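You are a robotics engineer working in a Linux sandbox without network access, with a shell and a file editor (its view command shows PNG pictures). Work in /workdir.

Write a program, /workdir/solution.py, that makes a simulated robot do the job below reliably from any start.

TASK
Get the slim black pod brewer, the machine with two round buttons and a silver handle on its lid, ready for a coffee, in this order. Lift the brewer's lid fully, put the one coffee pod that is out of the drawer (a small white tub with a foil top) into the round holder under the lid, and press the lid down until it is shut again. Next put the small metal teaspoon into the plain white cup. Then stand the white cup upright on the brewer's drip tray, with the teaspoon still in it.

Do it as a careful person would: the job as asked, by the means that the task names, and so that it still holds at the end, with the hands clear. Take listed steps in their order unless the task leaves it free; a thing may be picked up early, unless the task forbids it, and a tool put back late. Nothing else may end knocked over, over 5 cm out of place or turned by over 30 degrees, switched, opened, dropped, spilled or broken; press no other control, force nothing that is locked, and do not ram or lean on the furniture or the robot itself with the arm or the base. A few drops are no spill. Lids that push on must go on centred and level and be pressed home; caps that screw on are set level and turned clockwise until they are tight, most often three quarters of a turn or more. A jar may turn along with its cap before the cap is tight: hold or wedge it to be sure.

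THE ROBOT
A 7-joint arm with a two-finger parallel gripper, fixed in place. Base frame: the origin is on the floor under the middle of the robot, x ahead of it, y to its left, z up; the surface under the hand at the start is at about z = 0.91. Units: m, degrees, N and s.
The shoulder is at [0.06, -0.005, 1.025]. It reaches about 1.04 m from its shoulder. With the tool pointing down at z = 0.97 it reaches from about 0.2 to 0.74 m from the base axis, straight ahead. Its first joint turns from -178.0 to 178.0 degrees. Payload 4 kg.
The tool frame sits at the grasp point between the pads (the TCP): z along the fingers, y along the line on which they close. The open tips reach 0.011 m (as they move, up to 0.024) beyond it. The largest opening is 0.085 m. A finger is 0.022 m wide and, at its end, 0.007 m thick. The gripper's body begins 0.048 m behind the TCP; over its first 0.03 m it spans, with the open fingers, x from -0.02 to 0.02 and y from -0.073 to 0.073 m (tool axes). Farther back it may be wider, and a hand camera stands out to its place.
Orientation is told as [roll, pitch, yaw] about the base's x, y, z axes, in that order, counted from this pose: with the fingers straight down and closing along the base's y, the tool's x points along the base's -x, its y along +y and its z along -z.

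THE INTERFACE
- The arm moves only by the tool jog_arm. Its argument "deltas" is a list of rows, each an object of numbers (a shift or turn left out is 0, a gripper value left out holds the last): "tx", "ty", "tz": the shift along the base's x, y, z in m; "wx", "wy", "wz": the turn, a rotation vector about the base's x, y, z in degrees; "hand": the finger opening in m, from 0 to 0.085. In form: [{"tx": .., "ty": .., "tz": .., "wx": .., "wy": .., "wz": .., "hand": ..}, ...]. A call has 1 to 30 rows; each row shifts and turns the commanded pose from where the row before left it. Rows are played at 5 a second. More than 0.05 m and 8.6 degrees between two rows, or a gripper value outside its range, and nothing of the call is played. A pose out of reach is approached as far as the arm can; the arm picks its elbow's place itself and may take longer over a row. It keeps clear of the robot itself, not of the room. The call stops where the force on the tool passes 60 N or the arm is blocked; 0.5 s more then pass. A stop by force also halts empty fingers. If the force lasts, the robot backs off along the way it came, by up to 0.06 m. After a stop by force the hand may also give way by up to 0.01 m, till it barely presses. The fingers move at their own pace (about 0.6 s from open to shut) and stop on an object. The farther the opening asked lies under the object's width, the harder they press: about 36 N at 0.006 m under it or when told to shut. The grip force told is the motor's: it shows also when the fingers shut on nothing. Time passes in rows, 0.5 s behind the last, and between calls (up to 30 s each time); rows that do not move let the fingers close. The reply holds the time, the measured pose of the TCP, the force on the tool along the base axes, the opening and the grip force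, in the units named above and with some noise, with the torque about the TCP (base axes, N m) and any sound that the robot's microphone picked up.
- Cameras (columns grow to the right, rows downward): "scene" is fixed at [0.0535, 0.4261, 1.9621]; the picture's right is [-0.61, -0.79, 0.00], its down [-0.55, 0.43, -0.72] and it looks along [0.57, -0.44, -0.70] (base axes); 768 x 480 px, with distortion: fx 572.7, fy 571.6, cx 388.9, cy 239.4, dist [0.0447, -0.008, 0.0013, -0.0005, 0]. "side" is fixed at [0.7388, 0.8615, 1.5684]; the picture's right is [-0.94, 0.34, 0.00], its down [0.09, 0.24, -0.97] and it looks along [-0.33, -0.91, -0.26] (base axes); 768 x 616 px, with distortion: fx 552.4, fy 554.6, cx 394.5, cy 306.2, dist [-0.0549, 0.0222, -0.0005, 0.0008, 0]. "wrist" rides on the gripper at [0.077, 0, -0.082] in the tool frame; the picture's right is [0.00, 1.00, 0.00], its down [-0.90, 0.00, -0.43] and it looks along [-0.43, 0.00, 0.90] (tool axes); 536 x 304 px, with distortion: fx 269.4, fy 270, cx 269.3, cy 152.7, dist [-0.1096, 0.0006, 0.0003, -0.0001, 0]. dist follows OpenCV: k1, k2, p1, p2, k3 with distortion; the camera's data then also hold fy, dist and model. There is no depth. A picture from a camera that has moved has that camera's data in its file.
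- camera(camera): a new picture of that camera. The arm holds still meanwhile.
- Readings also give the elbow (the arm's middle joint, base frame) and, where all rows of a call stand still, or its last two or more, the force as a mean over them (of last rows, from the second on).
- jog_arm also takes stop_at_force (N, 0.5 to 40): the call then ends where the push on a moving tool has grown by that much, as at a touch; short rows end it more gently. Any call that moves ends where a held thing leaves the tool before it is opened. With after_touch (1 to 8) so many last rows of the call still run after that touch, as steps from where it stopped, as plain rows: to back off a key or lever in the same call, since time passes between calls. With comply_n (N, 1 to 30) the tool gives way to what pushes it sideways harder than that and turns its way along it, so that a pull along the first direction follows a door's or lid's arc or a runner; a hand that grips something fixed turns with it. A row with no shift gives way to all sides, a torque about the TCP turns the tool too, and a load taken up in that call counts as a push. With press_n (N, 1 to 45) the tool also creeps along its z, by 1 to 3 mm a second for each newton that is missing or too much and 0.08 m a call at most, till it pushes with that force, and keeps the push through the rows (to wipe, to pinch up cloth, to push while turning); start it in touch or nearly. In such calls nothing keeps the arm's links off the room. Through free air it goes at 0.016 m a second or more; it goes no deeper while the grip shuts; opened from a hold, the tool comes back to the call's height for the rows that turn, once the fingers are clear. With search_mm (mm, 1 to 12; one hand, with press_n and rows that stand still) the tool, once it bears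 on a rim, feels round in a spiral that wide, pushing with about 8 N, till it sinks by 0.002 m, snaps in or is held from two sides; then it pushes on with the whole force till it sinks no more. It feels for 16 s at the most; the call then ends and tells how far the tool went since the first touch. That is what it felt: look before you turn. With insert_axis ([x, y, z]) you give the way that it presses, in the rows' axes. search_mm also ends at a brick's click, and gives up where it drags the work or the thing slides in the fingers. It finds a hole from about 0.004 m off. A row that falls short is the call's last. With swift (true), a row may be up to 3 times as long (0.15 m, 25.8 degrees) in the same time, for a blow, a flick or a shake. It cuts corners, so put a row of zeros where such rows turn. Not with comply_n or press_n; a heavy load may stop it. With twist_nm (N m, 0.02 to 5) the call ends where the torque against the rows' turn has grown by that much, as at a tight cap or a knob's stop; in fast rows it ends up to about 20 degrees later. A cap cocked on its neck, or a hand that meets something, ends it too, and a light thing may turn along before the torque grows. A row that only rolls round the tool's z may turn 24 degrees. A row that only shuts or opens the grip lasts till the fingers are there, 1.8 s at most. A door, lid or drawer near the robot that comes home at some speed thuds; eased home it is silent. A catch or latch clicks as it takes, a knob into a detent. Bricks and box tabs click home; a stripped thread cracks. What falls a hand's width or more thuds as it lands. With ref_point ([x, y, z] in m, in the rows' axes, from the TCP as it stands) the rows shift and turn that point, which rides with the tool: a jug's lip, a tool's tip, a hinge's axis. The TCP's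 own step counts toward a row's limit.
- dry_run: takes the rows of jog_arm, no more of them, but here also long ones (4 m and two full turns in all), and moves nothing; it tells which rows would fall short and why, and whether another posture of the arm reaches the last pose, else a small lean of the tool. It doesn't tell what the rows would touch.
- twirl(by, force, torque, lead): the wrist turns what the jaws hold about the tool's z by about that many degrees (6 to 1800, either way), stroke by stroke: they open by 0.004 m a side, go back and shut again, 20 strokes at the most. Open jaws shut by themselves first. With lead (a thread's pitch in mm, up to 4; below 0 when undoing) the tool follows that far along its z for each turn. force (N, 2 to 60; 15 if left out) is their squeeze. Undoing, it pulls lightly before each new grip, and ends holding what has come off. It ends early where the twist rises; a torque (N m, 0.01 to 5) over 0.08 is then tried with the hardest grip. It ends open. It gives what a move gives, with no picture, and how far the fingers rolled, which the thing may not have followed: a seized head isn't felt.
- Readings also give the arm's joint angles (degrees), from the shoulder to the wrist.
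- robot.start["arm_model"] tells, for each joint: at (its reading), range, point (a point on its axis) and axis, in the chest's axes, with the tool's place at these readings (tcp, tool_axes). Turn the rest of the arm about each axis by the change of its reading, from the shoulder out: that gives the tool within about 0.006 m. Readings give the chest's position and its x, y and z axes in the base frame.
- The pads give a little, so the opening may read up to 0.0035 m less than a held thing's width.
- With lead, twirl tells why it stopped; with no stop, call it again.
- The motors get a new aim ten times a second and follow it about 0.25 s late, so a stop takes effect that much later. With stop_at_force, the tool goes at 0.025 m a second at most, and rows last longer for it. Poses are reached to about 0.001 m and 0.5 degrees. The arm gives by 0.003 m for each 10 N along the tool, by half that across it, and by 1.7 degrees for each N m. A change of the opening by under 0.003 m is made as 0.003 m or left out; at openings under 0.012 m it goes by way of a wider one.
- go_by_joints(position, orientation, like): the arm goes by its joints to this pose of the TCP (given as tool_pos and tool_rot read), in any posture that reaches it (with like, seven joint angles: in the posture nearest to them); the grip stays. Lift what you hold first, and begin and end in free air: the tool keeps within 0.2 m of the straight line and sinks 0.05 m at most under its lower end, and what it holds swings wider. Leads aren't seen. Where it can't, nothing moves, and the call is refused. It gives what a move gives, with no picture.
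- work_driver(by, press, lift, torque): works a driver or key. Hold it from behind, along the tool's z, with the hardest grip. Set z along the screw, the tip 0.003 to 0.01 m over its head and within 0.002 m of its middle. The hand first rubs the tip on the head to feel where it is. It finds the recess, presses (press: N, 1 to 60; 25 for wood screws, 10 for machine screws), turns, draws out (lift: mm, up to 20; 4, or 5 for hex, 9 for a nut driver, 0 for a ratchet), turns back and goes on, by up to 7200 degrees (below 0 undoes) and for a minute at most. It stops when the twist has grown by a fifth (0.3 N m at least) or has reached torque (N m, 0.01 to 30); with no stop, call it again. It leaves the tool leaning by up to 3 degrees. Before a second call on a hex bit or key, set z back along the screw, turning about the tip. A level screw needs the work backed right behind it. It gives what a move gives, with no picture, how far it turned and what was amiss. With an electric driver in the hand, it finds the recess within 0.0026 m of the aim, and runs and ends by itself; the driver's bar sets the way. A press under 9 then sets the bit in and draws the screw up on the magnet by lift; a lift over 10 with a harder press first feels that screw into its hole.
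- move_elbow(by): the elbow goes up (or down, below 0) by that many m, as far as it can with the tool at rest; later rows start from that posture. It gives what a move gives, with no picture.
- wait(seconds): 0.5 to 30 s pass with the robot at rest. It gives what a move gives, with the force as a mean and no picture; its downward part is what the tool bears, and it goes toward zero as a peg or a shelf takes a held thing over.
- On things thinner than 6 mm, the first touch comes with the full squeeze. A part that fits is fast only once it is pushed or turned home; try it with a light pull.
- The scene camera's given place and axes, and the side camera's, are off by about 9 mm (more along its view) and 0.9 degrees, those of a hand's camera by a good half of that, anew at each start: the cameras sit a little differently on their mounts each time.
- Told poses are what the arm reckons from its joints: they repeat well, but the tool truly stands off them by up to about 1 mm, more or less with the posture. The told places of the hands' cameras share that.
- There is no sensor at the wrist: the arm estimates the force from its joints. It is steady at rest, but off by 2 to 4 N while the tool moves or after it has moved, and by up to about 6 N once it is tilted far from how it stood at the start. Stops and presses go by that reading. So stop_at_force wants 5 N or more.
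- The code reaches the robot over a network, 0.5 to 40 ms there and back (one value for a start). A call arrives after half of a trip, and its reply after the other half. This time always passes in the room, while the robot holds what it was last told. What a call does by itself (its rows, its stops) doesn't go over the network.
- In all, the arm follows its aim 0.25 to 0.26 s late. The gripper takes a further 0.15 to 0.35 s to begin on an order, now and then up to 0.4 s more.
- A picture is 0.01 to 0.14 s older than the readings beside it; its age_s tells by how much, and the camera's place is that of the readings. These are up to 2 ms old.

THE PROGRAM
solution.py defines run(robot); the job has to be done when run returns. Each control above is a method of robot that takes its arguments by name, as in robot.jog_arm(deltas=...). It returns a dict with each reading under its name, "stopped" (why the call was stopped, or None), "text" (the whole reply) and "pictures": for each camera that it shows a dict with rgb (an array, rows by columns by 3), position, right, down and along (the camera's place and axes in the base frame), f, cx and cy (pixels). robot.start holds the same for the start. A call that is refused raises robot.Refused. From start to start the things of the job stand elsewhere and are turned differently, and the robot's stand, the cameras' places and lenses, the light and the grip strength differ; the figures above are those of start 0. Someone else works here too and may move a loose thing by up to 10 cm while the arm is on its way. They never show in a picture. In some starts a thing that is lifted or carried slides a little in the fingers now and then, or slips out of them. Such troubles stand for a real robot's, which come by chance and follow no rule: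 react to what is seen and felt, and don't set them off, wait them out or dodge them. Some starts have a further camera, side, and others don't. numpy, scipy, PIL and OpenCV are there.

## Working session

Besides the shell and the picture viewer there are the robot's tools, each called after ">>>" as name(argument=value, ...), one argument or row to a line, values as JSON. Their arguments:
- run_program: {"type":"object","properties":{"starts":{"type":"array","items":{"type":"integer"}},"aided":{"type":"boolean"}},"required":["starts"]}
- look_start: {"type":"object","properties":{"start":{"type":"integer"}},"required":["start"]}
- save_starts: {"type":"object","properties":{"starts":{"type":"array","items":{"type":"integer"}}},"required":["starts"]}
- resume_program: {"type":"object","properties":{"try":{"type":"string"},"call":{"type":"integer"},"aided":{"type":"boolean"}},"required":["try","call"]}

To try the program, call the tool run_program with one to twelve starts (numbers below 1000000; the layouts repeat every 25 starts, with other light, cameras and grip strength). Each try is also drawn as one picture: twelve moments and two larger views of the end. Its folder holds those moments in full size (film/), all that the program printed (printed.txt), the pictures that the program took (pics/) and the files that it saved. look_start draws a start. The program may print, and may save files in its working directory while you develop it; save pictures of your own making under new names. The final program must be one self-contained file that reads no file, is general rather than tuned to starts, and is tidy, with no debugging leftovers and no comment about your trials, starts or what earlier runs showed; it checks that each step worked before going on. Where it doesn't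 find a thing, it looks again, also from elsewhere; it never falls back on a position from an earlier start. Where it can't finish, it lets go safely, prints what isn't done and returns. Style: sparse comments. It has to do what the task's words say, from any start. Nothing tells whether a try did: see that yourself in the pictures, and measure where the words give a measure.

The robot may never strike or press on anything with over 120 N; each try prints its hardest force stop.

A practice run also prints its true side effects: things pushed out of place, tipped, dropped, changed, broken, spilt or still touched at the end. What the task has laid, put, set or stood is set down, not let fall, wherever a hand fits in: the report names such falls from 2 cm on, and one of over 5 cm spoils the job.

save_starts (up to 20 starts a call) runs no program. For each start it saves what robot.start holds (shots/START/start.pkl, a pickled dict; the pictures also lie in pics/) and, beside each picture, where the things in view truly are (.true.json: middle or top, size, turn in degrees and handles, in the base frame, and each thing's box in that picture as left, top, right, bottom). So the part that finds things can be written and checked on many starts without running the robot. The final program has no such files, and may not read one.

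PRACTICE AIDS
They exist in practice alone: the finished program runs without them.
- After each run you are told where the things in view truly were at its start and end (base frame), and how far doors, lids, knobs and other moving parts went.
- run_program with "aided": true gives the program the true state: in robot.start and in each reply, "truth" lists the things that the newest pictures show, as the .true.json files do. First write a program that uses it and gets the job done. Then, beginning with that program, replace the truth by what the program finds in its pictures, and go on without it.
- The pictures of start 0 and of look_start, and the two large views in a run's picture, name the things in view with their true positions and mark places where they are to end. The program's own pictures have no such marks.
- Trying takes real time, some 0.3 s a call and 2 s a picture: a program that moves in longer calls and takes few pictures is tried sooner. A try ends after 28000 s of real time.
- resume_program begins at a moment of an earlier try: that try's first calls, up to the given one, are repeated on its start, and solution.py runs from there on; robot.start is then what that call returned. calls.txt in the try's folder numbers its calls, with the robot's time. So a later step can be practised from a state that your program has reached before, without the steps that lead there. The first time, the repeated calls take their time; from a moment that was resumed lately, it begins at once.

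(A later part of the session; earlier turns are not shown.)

```bash
cd /workdir && cat src/a_core.py
```

```text
"""Gets the pod brewer ready: lid up, pod in, lid shut, teaspoon into the cup, cup onto the tray."""
import warnings
from collections import namedtuple
from copy import copy
from itertools import combinations, product

import cv2
import numpy as np
from scipy import ndimage, optimize
from scipy.spatial.transform import Rotation

warnings.filterwarnings("ignore", "Gimbal lock")

UP = np.array([0.0, 0.0, 1.0])
TOOL_DOWN = np.diag([-1.0, 1.0, -1.0])
OPEN = 0.085

# Brewer frame: origin under its middle, x out of its front, z up.
PIVOT = np.array([-0.005, 0.0, 0.284])
HOLDER = np.array([0.065, 0.0, 0.252])
TRAY = np.array([0.068, 0.0, 0.0165])
LID_OPEN = 80.0
LID_ANYWHERE = (0, 20, 40, 60, LID_OPEN)
STAND_TOP = 1.005
STAND_HEIGHT = 0.085
STAND = (-0.135, 0.215, -0.06, 0.185)

# Space round the brewer that the arm stays out of, as x, y and z ranges.
KEEP_OUT = [
    (*STAND, -0.3, 0.0),
    (-0.2, 0.5, -0.5, 0.2, -0.5, -STAND_HEIGHT),
    (0.2, 0.25, 0.0, 0.12, -0.1, -0.04),
    (-0.6, 0.05, 0.24, 1.5, -0.5, -0.06),
    (-0.6, 0.08, 0.48, 1.5, -0.5, 0.15),
    (-0.6, -0.15, -1.0, 1.5, -0.5, 1.2),
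    (-0.2, 0.07, -0.6, 0.21, 0.585, 1.2),
    (-0.2, 0.0, 0.12, 0.16, 0.555, 0.6),
    (-0.2, -0.09, 0.12, 0.16, 0.39, 0.6),
    (-0.2, 0.09, -0.4, -0.078, -0.1, 0.26),
    (0.09, 0.36, -0.4, -0.165, -0.1, 0.17),
]

Pose = namedtuple("Pose", "p R")
Solid = namedtuple("Solid", "centre R half round")
Shape = namedtuple("Shape", "name rim shoulder foot height")
Tub = namedtuple("Tub", "shape top axis")
Spoon = namedtuple("Spoon", "end along")
POD = Shape("pod", 0.0254, 0.0231, 0.0179, 0.0433)
CUP = Shape("cup", 0.038, 0.038, 0.0296, 0.095)
SPOON_LENGTH = 0.135
SPOON_BALANCE = 0.02


class Failed(Exception):
    pass


def first(pair):
    return pair[0]


def unit(v):
    return np.asarray(v, float) / np.linalg.norm(v, axis=-1, keepdims=True)


def grid(*axes):
    return np.stack(np.meshgrid(*axes, indexing="ij"), -1).reshape(-1, len(axes))


def turn(vector):
    return Rotation.from_rotvec(vector).as_matrix()


def turn_of(R):
    return Rotation.from_matrix(R).as_rotvec()


def level(azimuth):
    return np.stack([np.cos(np.radians(azimuth)), np.sin(np.radians(azimuth)), 0.0 * azimuth], -1)


def azimuth_of(v):
    return np.degrees(np.arctan2(v[1], v[0]))


def hand(azimuth, pitch, camera_up=True):
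    """Tool axes of a hand that comes from this azimuth and points down by this pitch."""
    c, s = np.cos(np.radians(pitch)), np.sin(np.radians(pitch))
    z = -level(azimuth) * c - UP * s
    x = (UP * c - level(azimuth) * s) * (1 if camera_up else -1)
    return np.column_stack([x, np.cross(z, x), z])


def axes_along(z, x=UP):
    """Axes with this z and their x toward this direction, as far as it can be."""
    y = np.cross(z, x)
    y = unit(y if np.linalg.norm(y) > 0.01 else np.cross(z, [1, 0, 0]))
    return np.column_stack([np.cross(y, z), y, z])


def tip_reach(opening):
    return 0.024 - 0.057 + np.sqrt(0.057 ** 2 - (opening / 2 - 0.005) ** 2)


def shifted(pose, by):
    return Pose(pose.p + by, pose.R)


def between(way, step, degrees):
    """The poses along a way, in steps of at most this size, without the first."""
    poses = []
    for a, b in zip(way, way[1:]):
        spin = turn_of(b.R @ a.R.T)
        n = int(np.ceil(max(np.linalg.norm(b.p - a.p) / step, np.degrees(np.linalg.norm(spin)) / degrees, 1)))
        poses += [Pose(a.p + (b.p - a.p) * k / n, turn(spin * k / n) @ a.R) for k in range(1, n + 1)]
    return poses


def sampled(way):
    return way[:1] + between(way, 0.02, 10)


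def carried(tool, frame, goal):
    """The tool's pose once it has brought what it holds from this frame to the goal."""
    R = goal.R @ frame.R.T
    return Pose(goal.p + R @ (tool.p - frame.p), R @ tool.R)


class Brewer:
    def __init__(self, origin, facing, lid=0.0):
        self.origin, self.facing, self.lid = np.array(origin, float), facing, lid
        self.R = turn(UP * np.radians(facing))

    def at(self, *local):
        return self.origin + np.array(local if len(local) == 3 else local[0], float) @ self.R.T

    def local(self, points):
        return (points - self.origin) @ self.R

    def moved(self, by):
        """The brewer shifted by x, y and z, turned, and with its lid lifted further."""
        return Brewer(self.origin + by[:3], self.facing + by[3], self.lid + by[4])

    def ground(self, x, y):
        """Points of the tray, the stand or the cart at these places."""
        on_stand = (x > STAND[0]) & (x < STAND[1]) & (y > STAND[2]) & (y < STAND[3])
        on_tray = (abs(x) < 0.125) & (abs(y) < 0.056)
        return self.at(np.stack([x, y, np.where(on_tray, TRAY[2], np.where(on_stand, 0, -STAND_HEIGHT))], -1))

    def lid_axes(self, angle=None):
        return self.R @ turn([0, -np.radians(self.lid if angle is None else angle), 0])

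    def on_lid(self, points, angle=None):
        """Places of points that ride on the lid, given from its hinge."""
        return self.at(PIVOT) + np.asarray(points, float) @ self.lid_axes(angle).T

    def hand(self, azimuth, pitch, camera_up=True):
        return hand(self.facing + azimuth, pitch, camera_up)

    def box(self, ranges, rounded=False):
        low, high = np.reshape(ranges, (3, 2)).T
        return Solid(self.at((low + high) / 2), self.R, (high - low) / 2, rounded)

    def body(self):
        return [self.box((-0.133, 0.133, -0.058, 0.058, 0, TRAY[2])),
                self.box((-0.133, 0.003, -0.058, 0.058, 0, 0.2)),
                self.box((-0.133, 0.02, -0.058, 0.058, 0.185, 0.255)),
                self.box((-0.127, -0.03, -0.048, 0.048, 0.2, 0.29), True),
                self.box((0.011, 0.119, -0.054, 0.054, 0.196, 0.252), True),
                self.box((0.017, 0.113, -0.048, 0.048, 0.188, 0.2), True),
                self.box((0.053, 0.077, -0.012, 0.012, 0.165, 0.19), True)]

    def lid_solids(self, angle):
        parts = [((0.07, 0, -0.0175), (0.06, 0.06, 0.015), True),
                 ((0.015, 0, -0.0175), (0.025, 0.045, 0.015), False),
                 ((0.138, 0, -0.024), (0.015, 0.025, 0.004), False)]
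        return [Solid(self.on_lid(centre, angle), self.lid_axes(angle), np.array(half), rounded)
                for centre, half, rounded in parts]


def tub_solid(tub, margin=0.0):
    radius = tub.shape.rim + margin
    return Solid(tub.top - tub.axis * tub.shape.height / 2, axes_along(tub.axis),
                 np.array([radius, radius, tub.shape.height / 2 + margin]), True)


def distance(points, solid):
    d = np.abs((points - solid.centre) @ solid.R)
    if solid.round:
        d = np.stack([np.hypot(d[..., 0], d[..., 1]) - solid.half[0], d[..., 2] - solid.half[2]], -1)
    else:
        d = d - solid.half
    return np.linalg.norm(np.maximum(d, 0), axis=-1) + np.minimum(d.max(-1), 0)


def hand_balls(opening):
    """Balls (x, y, z, radius in tool axes) that fill the hand."""
    pad, tip = opening / 2 + 0.004, tip_reach(opening)
    knuckle = 0.045 + 0.12 * opening
    balls = [(0, 0, -0.07, 0.022), (0, 0, -0.105, 0.038), (-0.046, 0, -0.098, 0.02),
             (0.055, 0, -0.11, 0.014), (0.06, 0, -0.15, 0.022)]
    balls += [(0, 0, z, 0.046) for z in (-0.145, -0.185, -0.225, -0.265, -0.31)]
    for side in (-1, 1):
        balls += [(0, side * (pad + 0.004), tip - 0.028, 0.012), (0, side * (pad + 0.012), tip - 0.05, 0.018),
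                  (0, side * knuckle, -0.062, 0.018), (0, side * (knuckle - 0.012), -0.085, 0.019),
                  (0.06, side * 0.027, -0.15, 0.022), (0.082, side * 0.009, -0.094, 0.016)]
        balls += [(x, side * pad, tip - 0.006, 0.006) for x in (-0.005, 0.005)]
    return np.array(balls)


def gaps(poses, balls, solids):
    """How far balls that ride on the tool stay from each solid (rows) at each pose (columns)."""
    p, R = np.array([pose.p for pose in poses]), np.array([pose.R for pose in poses])
    points = p[:, None] + np.einsum("nij,kj->nki", R, balls[:, :3])
    return np.array([(distance(points, solid) - balls[:, 3]).min(1) for solid in solids])


def keeps_off(poses, balls, solids, room):
    """Whether a path gains this much room from the solids as it leaves its ends."""
    gap = gaps(poses, balls, solids)
    travel = np.cumsum([0] + [np.linalg.norm(b.p - a.p) for a, b in zip(poses, poses[1:])])
    at_ends = np.minimum(gap[:, :1] + 0.1 * travel, gap[:, -1:] + 0.1 * (travel[-1] - travel))
    return (gap > np.minimum(at_ends - 0.003, room)).all()


def way_out(pose, balls, solids):
    """Straight moves that take the hand from this pose into free air."""
    way = [pose]
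    headings = [unit(d) for d in grid(*[(-1, 0, 1)] * 3) @ [-pose.R[:, 2], pose.R[:, 1], pose.R[:, 0]] if d.any()]
    for _ in range(4):
        now = gaps(way[-1:], balls, solids)
        best = (np.maximum(0.04 - now, 0).sum() - 0.004, None)
        for heading in headings:
            path = [shifted(way[-1], step * heading) for step in (0.01, 0.02, 0.03, 0.04)]
            gap = gaps(path, balls, solids)
            if (gap > np.minimum(now - 0.001, 0.02)).all():
                best = min(best, (np.maximum(0.04 - gap[:, -1], 0).sum(), path[-1]), key=first)
        if best[1] is None:
            break
        way.append(best[1])
    return way


def euler(a, b, c):
    return Rotation.from_euler("ZYZ", np.column_stack([a, b, c]), degrees=True).as_matrix()


def euler_angles(R):
    """Both sets of z-y-z angles of these turns."""
    angles = np.degrees([np.arctan2(R[:, 1, 2], R[:, 0, 2]), np.arccos(np.clip(R[:, 2, 2], -1, 1)),
                         np.arctan2(R[:, 2, 1], -R[:, 2, 0])]).T
    return angles, (angles * [1, -1, 1] + [360, 180, 360]) % 360 - 180


class Linkage:
    """The arm as a ball shoulder, a hinged elbow and a ball wrist."""
    FLANGE = np.diag([-1.0, -1.0, 1.0])

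    def __init__(self, start):
        model = start["arm_model"]
        points = np.array(model["point"])
        self.shoulder = np.array([points[0, 0], points[0, 1], points[1, 2]]) + start["chest position"]
        self.upper, self.fore, self.wrist = np.linalg.norm(np.diff([*points[1::2], model["tcp"]], axis=0), axis=1)
        self.low, self.high = np.array(model["range"]).T
        self.mast = [Solid(np.array([-0.09, 0.145, 1.1]), np.eye(3), np.array([0.03, 0.03, 0.4]), True),
                     Solid(np.array([-0.07, 0.12, 1.53]), np.eye(3), np.array([0.09, 0.09, 0.06]), True)]

    def forward(self, q):
        """Tool poses, and points along the upper arm and forearm."""
        upper = euler(q[:, 0], q[:, 1], -q[:, 2])
        fore = upper @ turn(np.outer(np.radians(q[:, 3]), [0, 1, 0]))
        tool = fore @ euler(-q[:, 4], q[:, 5], -q[:, 6]) @ self.FLANGE
        elbow = self.shoulder + self.upper * upper[:, :, 2]
        wrist = elbow + self.fore * fore[:, :, 2]
        links = [a + (b - a) * f for a, b in ((self.shoulder, elbow), (elbow, wrist)) for f in (0.25, 0.5, 0.75, 1)]
        return [Pose(*pose) for pose in zip(wrist + self.wrist * tool[:, :, 2], tool)], np.stack(links, 1)

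    def link_gaps(self, q, solids):
        links = self.forward(q)[1]
        return np.min([distance(links, solid).min(1) for solid in solids + self.mast], 0) - 0.06

    def room(self, q):
        return np.minimum(q - self.low, self.high - q)

    def inverse(self, poses, swivel):
        """Joint paths through these poses, one for each branch, with the elbow this far from upright."""
        p, R = np.array([pose.p for pose in poses]), np.array([pose.R for pose in poses])
        reach = p - self.wrist * R[:, :, 2] - self.shoulder
        span = np.linalg.norm(reach, axis=1, keepdims=True)
        if span.max() > self.upper + self.fore - 0.01 or span.min() < 0.2:
            return []
        axis = reach / span
        high = unit(UP - axis[:, 2:] * axis)
        out = np.cos(np.radians(swivel)) * high + np.sin(np.radians(swivel)) * np.cross(high, axis)
        along = (self.upper ** 2 - self.fore ** 2 + span ** 2) / (2 * span)
        elbow = along * axis + np.sqrt(self.upper ** 2 - along ** 2) * out
        z, fore = unit(elbow), unit(reach - elbow)
        y = unit(np.cross(z, fore))
        upper = np.stack([np.cross(y, z), y, z], -1)
        rest = np.stack([np.cross(y, fore), y, fore], 1) @ R @ self.FLANGE
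        bend = np.degrees(np.arccos((z * fore).sum(1)))
        return [np.unwrap(np.column_stack([a * [1, 1, -1], bend, b * [-1, 1, -1]]), period=360, axis=0)
                for a in euler_angles(upper) for b in euler_angles(rest)]

    def posture(self, poses, now, solids):
        """The best joint angles from which to follow these poses, with their cost."""
        best = (np.inf, None)
        for swivel in (15, 0, 30, -15, 45, -30, -45):
            for q in self.inverse(poses, swivel):
                room = self.room(q)
                room[1:, [0, 2]] = 90
                if room.min() < 2 or abs(q[0, [0, 2]]).max() > 140:
                    continue
                cost = (0.002 * abs(q[0] - now).sum() + 0.006 * abs(swivel - 10) + 0.003 * abs(q[0, 2])
                        + 0.04 * np.maximum(20 - room.min(0), 0).sum() + 0.5 * (q[0, 5] < 0))
                if cost < best[0] and self.link_gaps(q, solids).min() > 0.025:
                    best = (cost, q[0])
        return best

    def carries_on(self, poses, now, solids):
        """Whether the arm can follow these poses from where it is without a change of posture."""
        paths = [q for swivel in range(-60, 61, 15) for q in self.inverse(poses, swivel)]
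        q = min(paths, key=lambda q: abs(q[0] - now)[[1, 3, 4, 5, 6]].max(), default=None)
        return (q is not None and abs(q[0] - now)[[1, 3, 4, 5, 6]].max() < 15 and abs(q[:, 5]).min() > 15
                and self.room(q)[1:, [1, 3, 4, 5, 6]].min() > 4 and self.link_gaps(q, solids).min() > 0.03)

    def route(self, start, goal, balls, solids):
        """Joint angles to pass from start to goal, which keep the tool's way short and clear of the solids."""
        random = np.random.default_rng(0)
        link_room = min(0.015, self.link_gaps(start[None], solids)[0] - 0.005)
        for attempt in range(8):
            share = np.linspace(0, 1, int(abs(goal - start).max() / 45) + 2 + (attempt + 1) // 2)[:, None]

            def path(bends, steps):
                corners = start + share * (goal - start) + np.sin(np.pi * share * [1, 2]) @ bends.reshape(2, 7)
                return np.vstack([*np.linspace(corners[:-1], corners[1:], steps, False, axis=1), goal])

            def strain(bends):
                q = path(bends, 4)
                poses = self.forward(q)[0]
                travel = np.diff([pose.p for pose in poses], axis=0) * np.sqrt(len(q))
                lacks = [5 * (0.06 - gaps(poses, balls, solids)), 8 * (0.04 - self.link_gaps(q, solids)),
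                         0.02 * (10 - self.room(q))]
                return np.concatenate([0.003 * bends, travel.ravel(), *(np.maximum(x, 0).ravel() for x in lacks)])

            bends = optimize.least_squares(strain, random.normal(0, 1 + 4 * attempt, 14), ftol=0.01, max_nfev=15).x
            q = path(bends, 12)
            if (keeps_off(self.forward(q)[0], balls, solids, 0.025) and self.room(q[1:]).min() > 0
                    and self.link_gaps(q, solids).min() > link_room):
                return path(bends, 1)[1:]
        raise Failed("the arm has no free way")


class Arm:
    def __init__(self, robot):
        self.robot, self.state, self.asked = robot, robot.start, OPEN
        self.linkage = Linkage(robot.start)

    @property
    def pose(self):
        R = Rotation.from_euler("xyz", self.state["tool_rot"], degrees=True).as_matrix()
        return Pose(np.array(self.state["tool_pos"]), R @ TOOL_DOWN)

    @property
    def joints(self):
        return np.array(self.state["joint angles"])

    @property
    def opening(self):
        return float(np.clip(self.state["grip_width"], 0, OPEN))

    def jog(self, way, step, **options):
        poses = [self.pose] + between([self.pose, *way], step, 7)
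        rows = [dict(zip(("tx", "ty", "tz", "wx", "wy", "wz"),
                         map(float, (*(b.p - a.p), *np.degrees(turn_of(b.R @ a.R.T))))))
                for a, b in zip(poses, poses[1:])]
        for k in range(0, len(rows), 30):
            self.state = self.robot.jog_arm(deltas=rows[k:k + 30], **options)
            if self.state["stopped"]:
                return

    def follow(self, *way, step=0.025):
        """Moves the tool in straight lines."""
        self.jog(way, step)
        off = np.linalg.norm(self.pose.p - way[-1].p), np.linalg.norm(turn_of(self.pose.R @ way[-1].R.T))
        if self.state["stopped"] or off[0] > 0.006 or off[1] > 0.07:
            raise Failed(self.state["stopped"] or "the arm fell short")

    def feel(self, goal, force=8):
        """Creeps toward the goal until the tool touches something."""
        self.jog([goal], max(0.002, np.linalg.norm(goal.p - self.pose.p) / 29), stop_at_force=force)

    def grip(self, opening):
        if opening != self.asked:
            self.asked = opening
            self.state = self.robot.jog_arm(deltas=[{"hand": float(opening)}])

    def holds(self):
        return self.opening > self.asked + 0.0015 and self.state["grasp_force"] > 2

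    def swing(self, pose, goal, balls, solids):
        """Goes to a pose through free air by the joints."""
        stops = self.linkage.route(self.joints, goal, balls, solids)
        for q, stop in zip(stops, self.linkage.forward(stops)[0][:-1] + [pose]):
            angles = Rotation.from_matrix(stop.R @ TOOL_DOWN).as_euler("xyz", degrees=True)
            self.state = self.robot.go_by_joints(position=stop.p.tolist(), orientation=angles.tolist(), like=q.tolist())
            if self.state["stopped"]:
                raise Failed(self.state["stopped"])

    def reach(self, way, solids):
        """Goes to the start of a way, in a posture in which the arm can follow the rest of it."""
        balls = hand_balls(self.opening)
        if (keeps_off(sampled([self.pose, way[0]]), balls, solids, 0.015)
                and self.linkage.carries_on(sampled([self.pose] + way), self.joints, solids)):
            return self.follow(way[0], step=0.035)
        for entry in (way_out(way[0], balls, solids)[::-1], way[:1]):
            goal = self.linkage.posture(sampled(entry + way[1:]), self.joints, solids)[1]
            if goal is not None:
                break
        else:
            raise Failed("it is out of reach")
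        leave = way_out(self.pose, balls, solids)
        if leave[1:]:
            self.jog(leave[1:], 0.03)
        self.swing(entry[0], goal, balls, solids)
        if entry[1:]:
            self.follow(*entry[1:], step=0.03)
```

```bash
cd /workdir && cat src/b_vision.py
```

```text
class View:
    """One picture, with the geometry of its camera."""

    def __init__(self, picture):
        self.axes = np.array([picture["right"], picture["down"], picture["along"]], float)
        self.place = np.array(picture["position"], float)
        self.focal = np.array([picture["f"], picture.get("fy", picture["f"])])
        self.centre = np.array([picture["cx"], picture["cy"]])
        self.dist = picture.get("dist", [0.0] * 5)
        rgb = np.asarray(picture["rgb"], np.float32)
        grey = rgb.max(2)
        self.brown = np.clip(((rgb[..., 0] - rgb[..., 2]) / (grey + 30) - 0.25) / 0.15, 0, 1)
        self.grey = grey / max(float(np.percentile(grey, 97)), 60.0)
        self.hidden = np.zeros(grey.shape, np.uint8)
        self.blurred = {}

    def remounted(self, error):
        """The same picture, its camera shifted and turned on its mount."""
        view = copy(self)
        view.place = self.place + error[:3] @ self.axes
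        view.axes = turn(-error[3:]) @ self.axes
        return view

    def without(self, *shapes):
        """The same picture with the outlines of these sets of points blanked out."""
        view = copy(self)
        view.hidden, view.blurred = self.hidden.copy(), {}
        for points in shapes:
            points = points[(points - self.place) @ self.axes[2] > 0.01]
            if len(points) > 2:
                cv2.fillConvexPoly(view.hidden, cv2.convexHull(self.pixels(points).round().astype(np.int32)), 1)
        return view

    def pixels(self, points):
        p = (points - self.place) @ self.axes.T
        depth = np.maximum(p[..., 2], 1e-3)
        x, y = np.clip(p[..., 0] / depth, -9, 9), np.clip(p[..., 1] / depth, -9, 9)
        k1, k2, p1, p2, k3 = self.dist
        r = np.minimum(x * x + y * y, 2.0)
        gain = 1 + r * (k1 + r * (k2 + r * k3)) + 2 * p1 * y + 2 * p2 * x
        pixels = np.stack([x * gain + p2 * r, y * gain + p1 * r], -1) * self.focal + self.centre
        return np.where(p[..., 2:] > 0.01, pixels, -99.0)

    def read(self, pixels, blur=0.7):
        """Brightness at these pixels; NaN where they are hidden or outside the picture."""
        if blur not in self.blurred:
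            self.blurred[blur] = np.where(self.hidden, np.nan, cv2.GaussianBlur(self.grey, (0, 0), blur))
        return ndimage.map_coordinates(self.blurred[blur], [pixels[..., 1], pixels[..., 0]], order=1, cval=np.nan)

    def at(self, points):
        return self.read(self.pixels(points))

    def span(self, length, point):
        return self.focal[0] * length / np.linalg.norm(point - self.place)

    def trace(self, edges):
        """Pixels of edges, and unit steps across them toward their dark side."""
        at, dark, along = self.pixels(edges)
        across = (along - at)[..., ::-1] * [1, -1]
        across *= np.sign((across * (dark - at)).sum(-1, keepdims=True))
        return at, across / (np.linalg.norm(across, axis=-1, keepdims=True) + 1e-9)

    def drop(self, at, across, width):
        return self.read(at - width * across, 0.6 * width) - self.read(at + width * across, 0.6 * width)

    def match(self, edges, width=1.5):
        """From -1 to 1, how well the picture shows each of these edge points."""
        drop = self.drop(*self.trace(edges), width)
        return drop / (abs(drop) + 0.1)


def average(values, least=0.6):
    """The mean along the last axis; unseen values count as zero only where under this share was seen."""
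    return np.nansum(values, -1) / np.maximum(np.isfinite(values).sum(-1), least * values.shape[-1])


def settle(model, guess, spread, reaches=(5, 4, 3, 2)):
    """Parameters at which the (view, edges) pairs of a model lie on the edges in their pictures."""
    x = guess = np.array(guess, float)
    for reach in reaches:
        marks = []
        for view, edges in model(x):
            at, across = view.trace(edges)
            steps = np.linspace(-reach, reach, 10 * reach + 1)
            drops = np.nan_to_num(view.drop(at + steps[:, None, None] * across, across, 1.2))
            best = drops.argmax(0)
            sure = (drops.max(0) > 0.04) & (abs(steps[best]) < reach)
            marks.append((at + steps[best, None] * across, across * sure[:, None]))

        def misfit(trial):
            gaps = [((view.pixels(edges[0]) - at) * across).sum(1)
                    for (view, edges), (at, across) in zip(model(trial), marks)]
            return np.concatenate(gaps + [(trial - guess) / spread])

        x = optimize.least_squares(misfit, x, x_scale=spread, loss="soft_l1", f_scale=0.7, max_nfev=6).x
    return x


def edges_of(points, dark, along):
    """Edge points, each with a neighbour on its dark side and one along the edge."""
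    return np.stack([points, points + 0.001 * dark, points + 0.001 * along])


def segment(a, b, dark, n):
    return edges_of(np.linspace(a, b, n + 2)[1:-1], np.array(dark), unit(np.subtract(b, a)))


def arc(centre, radius, start, stop, n, outward=1):
    angles = np.radians(np.linspace(start, stop, 2 * n + 1)[1::2])
    radial = np.column_stack([np.cos(angles), np.sin(angles), 0 * angles])
    return edges_of(centre + radius * radial, outward * radial, np.cross(UP, radial))


def pad_edges(opening):
    """Outlines of the grey finger plates that face the hand camera, in tool axes."""
    edges, x = [], 0.0117
    tip = tip_reach(opening) - 0.0051 + 0.014 * opening
    for side in (-1, 1):
        inner, outer, back = side * (opening / 2 + 0.0008), side * (opening / 2 + 0.0058), tip - 0.0337
        edges += [segment((x, inner, back), (x, inner, tip), (0, -side, 0), 8 if opening > 0.01 else 0),
                  segment((x, outer, back), (x, outer, tip), (0, side, 0), 8),
                  segment((x, inner, tip), (x, outer, tip), (0, 0, 1), 4),
                  segment((x, inner, back), (x, outer, back), (0, 0, -1), 4)]
    return np.concatenate(edges, 1)


def finger_shapes(tool, opening):
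    tip, half = tip_reach(opening), opening / 2
    boxes = [box for side in (-1, 1) for box in (
        grid((-0.012, 0.013), side * np.array([half - 0.001, half + 0.009]), (tip - 0.04, tip - 0.002)),
        grid((-0.012, 0.013), side * np.array([half, half + 0.018]), (tip - 0.05, tip - 0.022)),
        grid((-0.016, 0.018), side * np.array([half, half + 0.035]), (-0.07, tip - 0.04)))]
    return [tool.p + box @ tool.R.T for box in boxes]


def solid_shape(solid):
    rim = arc(0, 1, 0, 360, 16)[0] if solid.round else grid((-1, 1), (-1, 1), (0,))
    return solid.centre + np.vstack([rim + UP, rim - UP]) * solid.half @ solid.R.T


BUTTONS = np.array([[0.0748, -0.022, -0.0015], [0.0748, 0.022, -0.0015]])
LID_TOP = np.concatenate([arc(BUTTONS[0], 0.0107, 0, 360, 14), arc(BUTTONS[1], 0.0107, 0, 360, 14),
                          segment((0.1505, -0.022, -0.02), (0.1505, 0.022, -0.02), (-1, 0, 0), 10),
                          segment((0.137, -0.0252, -0.022), (0.15, -0.0252, -0.022), (0, -1, 0), 4),
                          segment((0.137, 0.0252, -0.022), (0.15, 0.0252, -0.022), (0, 1, 0), 4)], 1)
LID_UNDER = arc(np.array([0.07, 0, -0.032]), 0.0555, -120, 120, 32, -1)
FUNNEL = arc(HOLDER + 0.002 * UP, 0.039, -70, 70, 16, -1)
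AROUND = range(0, 360, 6)
FOIL = arc(np.zeros(3), 0.0245, 0, 360, 24)


def sees_lid_top(brewer, view):
    return brewer.lid_axes()[:, 2] @ (view.place - brewer.on_lid(BUTTONS[0])) > 0


def brewer_edges(brewer, top):
    return brewer.on_lid(LID_TOP) if top else np.concatenate([brewer.on_lid(LID_UNDER), brewer.at(FUNNEL)], 1)


def brewer_fit(brewer, view, width=1.5):
    return average(view.match(brewer_edges(brewer, sees_lid_top(brewer, view)), width))


def refit_brewer(brewer, view, spread, reaches=(5, 4, 3, 2)):
    """The brewer moved onto its picture, within this spread of x, y, z, turn and lid angle."""
    top = sees_lid_top(brewer, view)
    return brewer.moved(settle(lambda x: [(view, brewer_edges(brewer.moved(x), top))], np.zeros(5), spread, reaches))


def track_brewer(brewer, view):
    """The brewer near where it is expected, with its fit."""
    shifts = grid(*[np.linspace(-0.024, 0.024, 17)] * 2, [0], [0], [0])
    edges = brewer_edges(brewer, sees_lid_top(brewer, view))
    rough = brewer.moved(shifts[average(view.match(edges[:, None] + shifts[:, None, :3], 3)).argmax()])
    found = [refit_brewer(guess, view, (0.004, 0.004, 0.0003, 1, 3)) for guess in (brewer, rough)]
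    return max(((brewer_fit(b, view), b) for b in found), key=first)


def spot_brewer(view, floor):
    """The shut brewer that faces the robot, known by two bright rings and a silver tab on its black lid; or None."""
    cell = 0.002
    xs, ys = np.arange(-0.1, 1.1, cell), np.arange(-0.9, 0.9, cell)
    plane = grid(xs, ys, [floor + PIVOT[2] + BUTTONS[0, 2]]).reshape(len(xs), len(ys), 3)
    top = np.log(np.nan_to_num(view.at(plane), nan=1) + 0.05).astype(np.float32)
    radius = cell * np.hypot(*np.mgrid[-13:14, -13:14])
    disc = (radius < 0.011).astype(np.float32)
    around = cv2.dilate(cv2.blur(top, (3, 3)), ((radius > 0.017) & (radius < 0.026)).astype(np.uint8))
    inside = cv2.filter2D(top, -1, disc / disc.sum())
    rings = np.argwhere((inside == ndimage.maximum_filter(inside, 9)) & (inside > around) & (around < np.log(0.5)))
    best = (0.3, None)
    for a, b in combinations(plane[tuple(rings.T)], 2):
        if abs(np.linalg.norm(b - a) - 0.044) < 0.009:
            front = np.cross(UP, b - a)
            facing = azimuth_of(front if front @ a < 0 else -front)
            guess = Brewer((a + b) / 2 - turn(UP * np.radians(facing)) @ (PIVOT + BUTTONS.mean(0)), facing)
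            brewer = refit_brewer(guess, view, (0.02, 0.02, 0.0005, 6, 0.001))
            fit = view.match(brewer.on_lid(LID_TOP))
            score = min(average(fit[:14]), average(fit[14:28]), average(abs(fit[28:])))
            best = max(best, (score, brewer), key=first)
    return best[1]


def pad_shift(shots):
    """Roughly how far the hand camera is off its told place, from (view, tool pose, opening) shots of the fingers."""
    shifts = grid(*[np.arange(-0.012, 0.0121, 0.0012)] * 2, np.arange(-0.021, 0.0211, 0.003))
    fits = [view.match((tool.p + pad_edges(opening) @ tool.R.T)[:, None] - (shifts @ view.axes)[:, None], 2.5)
            for view, tool, opening in shots]
    return np.append(shifts[average(np.hstack(fits)).argmax()], np.zeros(3))


def calibrate(shots, mount, brewer):
    """The hand camera's error on its mount and the brewer's place, fitted together to these shots."""
    clear = [view.without(*finger_shapes(tool, opening)) for view, tool, opening in shots]
    pads = [(view, tool.p + pad_edges(opening) @ tool.R.T) for view, tool, opening in shots]

    def model(x):
        lid = brewer.moved(np.append(x[6:], 0)).on_lid(LID_TOP)
        return [(view.remounted(x[:6]), edges) for view, edges in pads + [(view, lid) for view in clear]]

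    x = settle(model, np.append(mount, np.zeros(4)), [0.005] * 3 + [0.008] * 3 + [0.01, 0.01, 0.002, 3], (6, 5, 4, 3, 2))
    return x[:6], brewer.moved(np.append(x[6:], 0))


def tub_edges(tub, eye):
    """The outline of a tub, or of many at once, as seen from this place."""
    shape, top, axis = tub.shape, tub.top[..., None, :], tub.axis[..., None, :]
    taper = (shape.shoulder - shape.foot) / shape.height
    sight = eye - top + axis * shape.height / 2
    above = (sight * axis).sum(-1, keepdims=True)
    distance = np.linalg.norm(sight - above * axis, axis=-1, keepdims=True) + 1e-9
    near = (sight - above * axis) / distance
    side = np.cross(axis, near)
    graze = np.arccos(np.clip(((shape.shoulder + shape.foot) / 2 + above * taper) / distance, -0.9, 0.9))
    flip = np.pi * (above < 0)

    def ring(angle, depth, radius):
        radial = near * np.cos(angle) + side * np.sin(angle)
        return top - depth * axis + radius * radial, radial

    rim = ring(np.pi + flip + np.radians(np.linspace(-90, 90, 13))[:, None], 0, shape.rim)
    foot = ring(flip + np.radians(np.linspace(-65, 65, 7))[:, None], shape.height, shape.foot)
    depth = shape.height * np.tile(np.linspace(0.35, 0.85, 5), 2)[:, None]
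    walls = ring(graze * np.repeat([-1, 1], 5)[:, None], depth, shape.shoulder - taper * depth)
    return np.concatenate([edges_of(*rim, np.cross(axis, rim[1])), edges_of(*foot, np.cross(axis, foot[1])),
                           edges_of(*walls, axis + taper * walls[1])], -2)


def foil_fit(pod, view, outline):
    """Positive where the pod's foil would be in sight and the picture shows its brown print there."""
    spokes = 0.75 * (outline[..., :13, :] - pod.top[..., None, :])
    pixels = view.pixels(pod.top[..., None, :] + np.concatenate([spokes, -spokes], -2))
    brown = ndimage.map_coordinates(view.brown, [pixels[..., 1], pixels[..., 0]], order=1).mean(-1)
    in_sight = np.clip(4 * (pod.axis * unit(view.place - pod.top)).sum(-1), 0, 1)
    return (0.6 * in_sight * (np.minimum(brown, 0.4) - 0.25))[..., None]


def tub_fit(tub, views, blur=0.0):
    """How well the pictures show a tub that is white inside its outline and darker around it."""
    fits = []
    for view in views:
        edges = tub_edges(tub, view.place)
        inside = view.at(0.75 * edges[0] + 0.25 * edges[0].mean(-2, keepdims=True))
        width = np.clip(round(2 * view.span(blur, tub.top.reshape(-1, 3).mean(0))) / 2, 1.5, 7)
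        fit = view.match(edges, width) - np.clip(1.5 - 4 * inside, 0, 1)
        fits.append(fit + (foil_fit(tub, view, edges[0]) if tub.shape is POD else 0))
    return average(np.concatenate(fits, -1), 0.7 / np.sqrt(len(views)))


def tumbled_axes(shape):
    slope = (shape.shoulder - shape.foot) / shape.height
    return np.vstack([unit(level(np.arange(0, 360, 20)) + slope * UP), -UP])


def tubs_on(shape, ground, axes):
    """Trial tubs that rest at these places with these axes."""
    heights = np.where(abs(axes[:, 2:]) > 0.99, shape.height, shape.shoulder + shape.foot) / 2
    tops = ground[:, None] + heights * UP + axes * shape.height / 2
    return Tub(shape, tops.reshape(-1, 3), np.tile(axes, (len(ground), 1)))


def refit_tub(tub, views):
    standing = abs(tub.axis[2]) > 0.99

    def moved(x):
        axis = turn(UP * x[3]) @ tub.axis
        return Tub(tub.shape, tub.top + x[:3] + (axis - tub.axis) * tub.shape.height / 2, axis)

    return moved(settle(lambda x: [(view, tub_edges(moved(x), view.place)) for view in views], np.zeros(4),
                        [0.01, 0.01, 0.0005 if standing else 0.001, 0.2], (6, 4, 3, 2)))


def spot_tub(views, trials, step, *guesses):
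    """Of these trial tubs, this far apart, and these guesses, the one that the pictures show best, with its fit."""
    shape, tops, axes = trials
    fits = np.concatenate([tub_fit(Tub(shape, tops[k:k + 5000], axes[k:k + 5000]), views, 0.8 * step)
                           for k in range(0, len(tops), 5000)])
    tubs = [refit_tub(tub, views) for tub in [Tub(shape, tops[k], axes[k]) for k in np.argsort(-fits)[:3]] + list(guesses)]
    return max(((tub_fit(tub, views), tub) for tub in tubs), key=first)


def seated_fit(view, brewer):
    """How well the picture shows the foil of a pod that sits level in the holder."""
    centres = HOLDER + grid(*[np.linspace(-0.004, 0.004, 9)] * 2, (-0.006, -0.004))
    return average(view.match(brewer.at(FOIL[:, None] + centres[:, None]))).max()


def spot_spoon(views, brewer, height, ranges, azimuths=AROUND):
    """The best likeness of a spoon that lies at this height and weighs within these ranges, with its fit."""
    cell = 0.0015
    middle = np.array([ranges[0] + ranges[1], ranges[2] + ranges[3], 2 * height]) / 2
    half = int((np.hypot(ranges[1] - ranges[0], ranges[3] - ranges[2]) / 2 + 0.08) / cell)
    steps = cell * np.arange(-half, half + 1)
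    plane = grid(steps, steps, [0]).reshape(len(steps), len(steps), 3)
    maps = [view.at(brewer.at(middle + plane)) for view in views]

    def ahead(image, distance, axis=0):
        return np.roll(image, -round(distance / cell), axis)

    def stretch(image, start, stop):
        """Means over this stretch of the spoon's length, by the place of its middle."""
        n = round((stop - start) / cell)
        total, seen = (cv2.blur(part.astype(np.float32), (1, n)) for part in (np.nan_to_num(image), np.isfinite(image)))
        return ahead(total / np.maximum(seen, 0.7), (start + stop - SPOON_LENGTH) / 2)

    def likeness(azimuth):
        spin = cv2.getRotationMatrix2D((half, half), -azimuth, 1)
        lines, bowls = [], []
        for top in (cv2.warpAffine(image, spin, image.shape, borderValue=np.nan) for image in maps):
            flanks = np.fmax(ahead(top, 0.009, 1), ahead(top, -0.009, 1))
            rise = np.max([ahead(top, d, 1) * (1 - 30 * abs(d)) for d in cell * np.arange(-3, 4)], 0) - flanks
            lines.append(np.clip(rise / 0.15, 0, 1) * (0.7 + 0.3 * np.clip((top - flanks) / 0.15, 0, 1)))
            bowls.append(np.clip((np.minimum(ahead(top, 0.0075, 1), ahead(top, -0.0075, 1)) - 0.15) / 0.25, 0, 1))
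        line, bowl = (np.nansum(m, 0) / np.where(np.isnan(m).all(0), np.nan, np.isfinite(m).sum(0))
                      for m in map(np.array, (lines, bowls)))
        handle = np.minimum(stretch(line, 0, 0.047), stretch(line, 0.047, 0.094))
        fit = (0.3 * handle + 0.35 * stretch(line, 0, 0.094) + 0.35 * np.minimum(stretch(bowl, 0.1, 0.12), 2 * handle)
               - 0.12 * stretch(line, -0.015, 0) - 0.15 * stretch(bowl, 0.08, 0.094))
        points = middle + plane @ turn(UP * np.radians(azimuth)).T
        x, y, _ = np.moveaxis(points + SPOON_BALANCE * level(azimuth), -1, 0)
        fit[(x < ranges[0]) | (x > ranges[1]) | (y < ranges[2]) | (y > ranges[3])] = -1
        return fit.max(), azimuth, tuple(points.reshape(-1, 3)[fit.argmax()])

    rough = max(map(likeness, azimuths))[1]
    fit, azimuth, centre = max(map(likeness, range(rough - 5, rough + 6)))
    along = level(brewer.facing + azimuth)
    return fit, Spoon(brewer.at(centre) - along * SPOON_LENGTH / 2, along)


def cup_contents(view, cup):
    """The share of the cup's mouth that shows sharp detail; an empty cup is smooth inside."""
    def ring(depth, radius):
        return [view.pixels(cup.top + arc(-depth * UP, radius, 0, 360, 40)[0]).round().astype(np.int32)]

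    mouth = cv2.fillPoly(np.zeros_like(view.hidden), ring(0, CUP.rim), 1)
    for edge in (ring(0, CUP.rim - 0.001), ring(CUP.height - 0.004, CUP.foot - 0.002)):
        cv2.polylines(mouth, edge, True, 0, round(4 + view.span(0.005, cup.top)))
    mouth = (mouth > cv2.dilate(view.hidden, np.ones((7, 7), np.uint8))).astype(np.float32)
    fine, coarse = (cv2.GaussianBlur(mouth * np.log(view.grey + 0.4), (0, 0), blur)
                    / (cv2.GaussianBlur(mouth, (0, 0), blur) + 1e-6) for blur in (1, 2.2))
    return (mouth * abs(fine - coarse) > 0.04).sum() / max(cv2.contourArea(*ring(0, CUP.rim)), 1)
```

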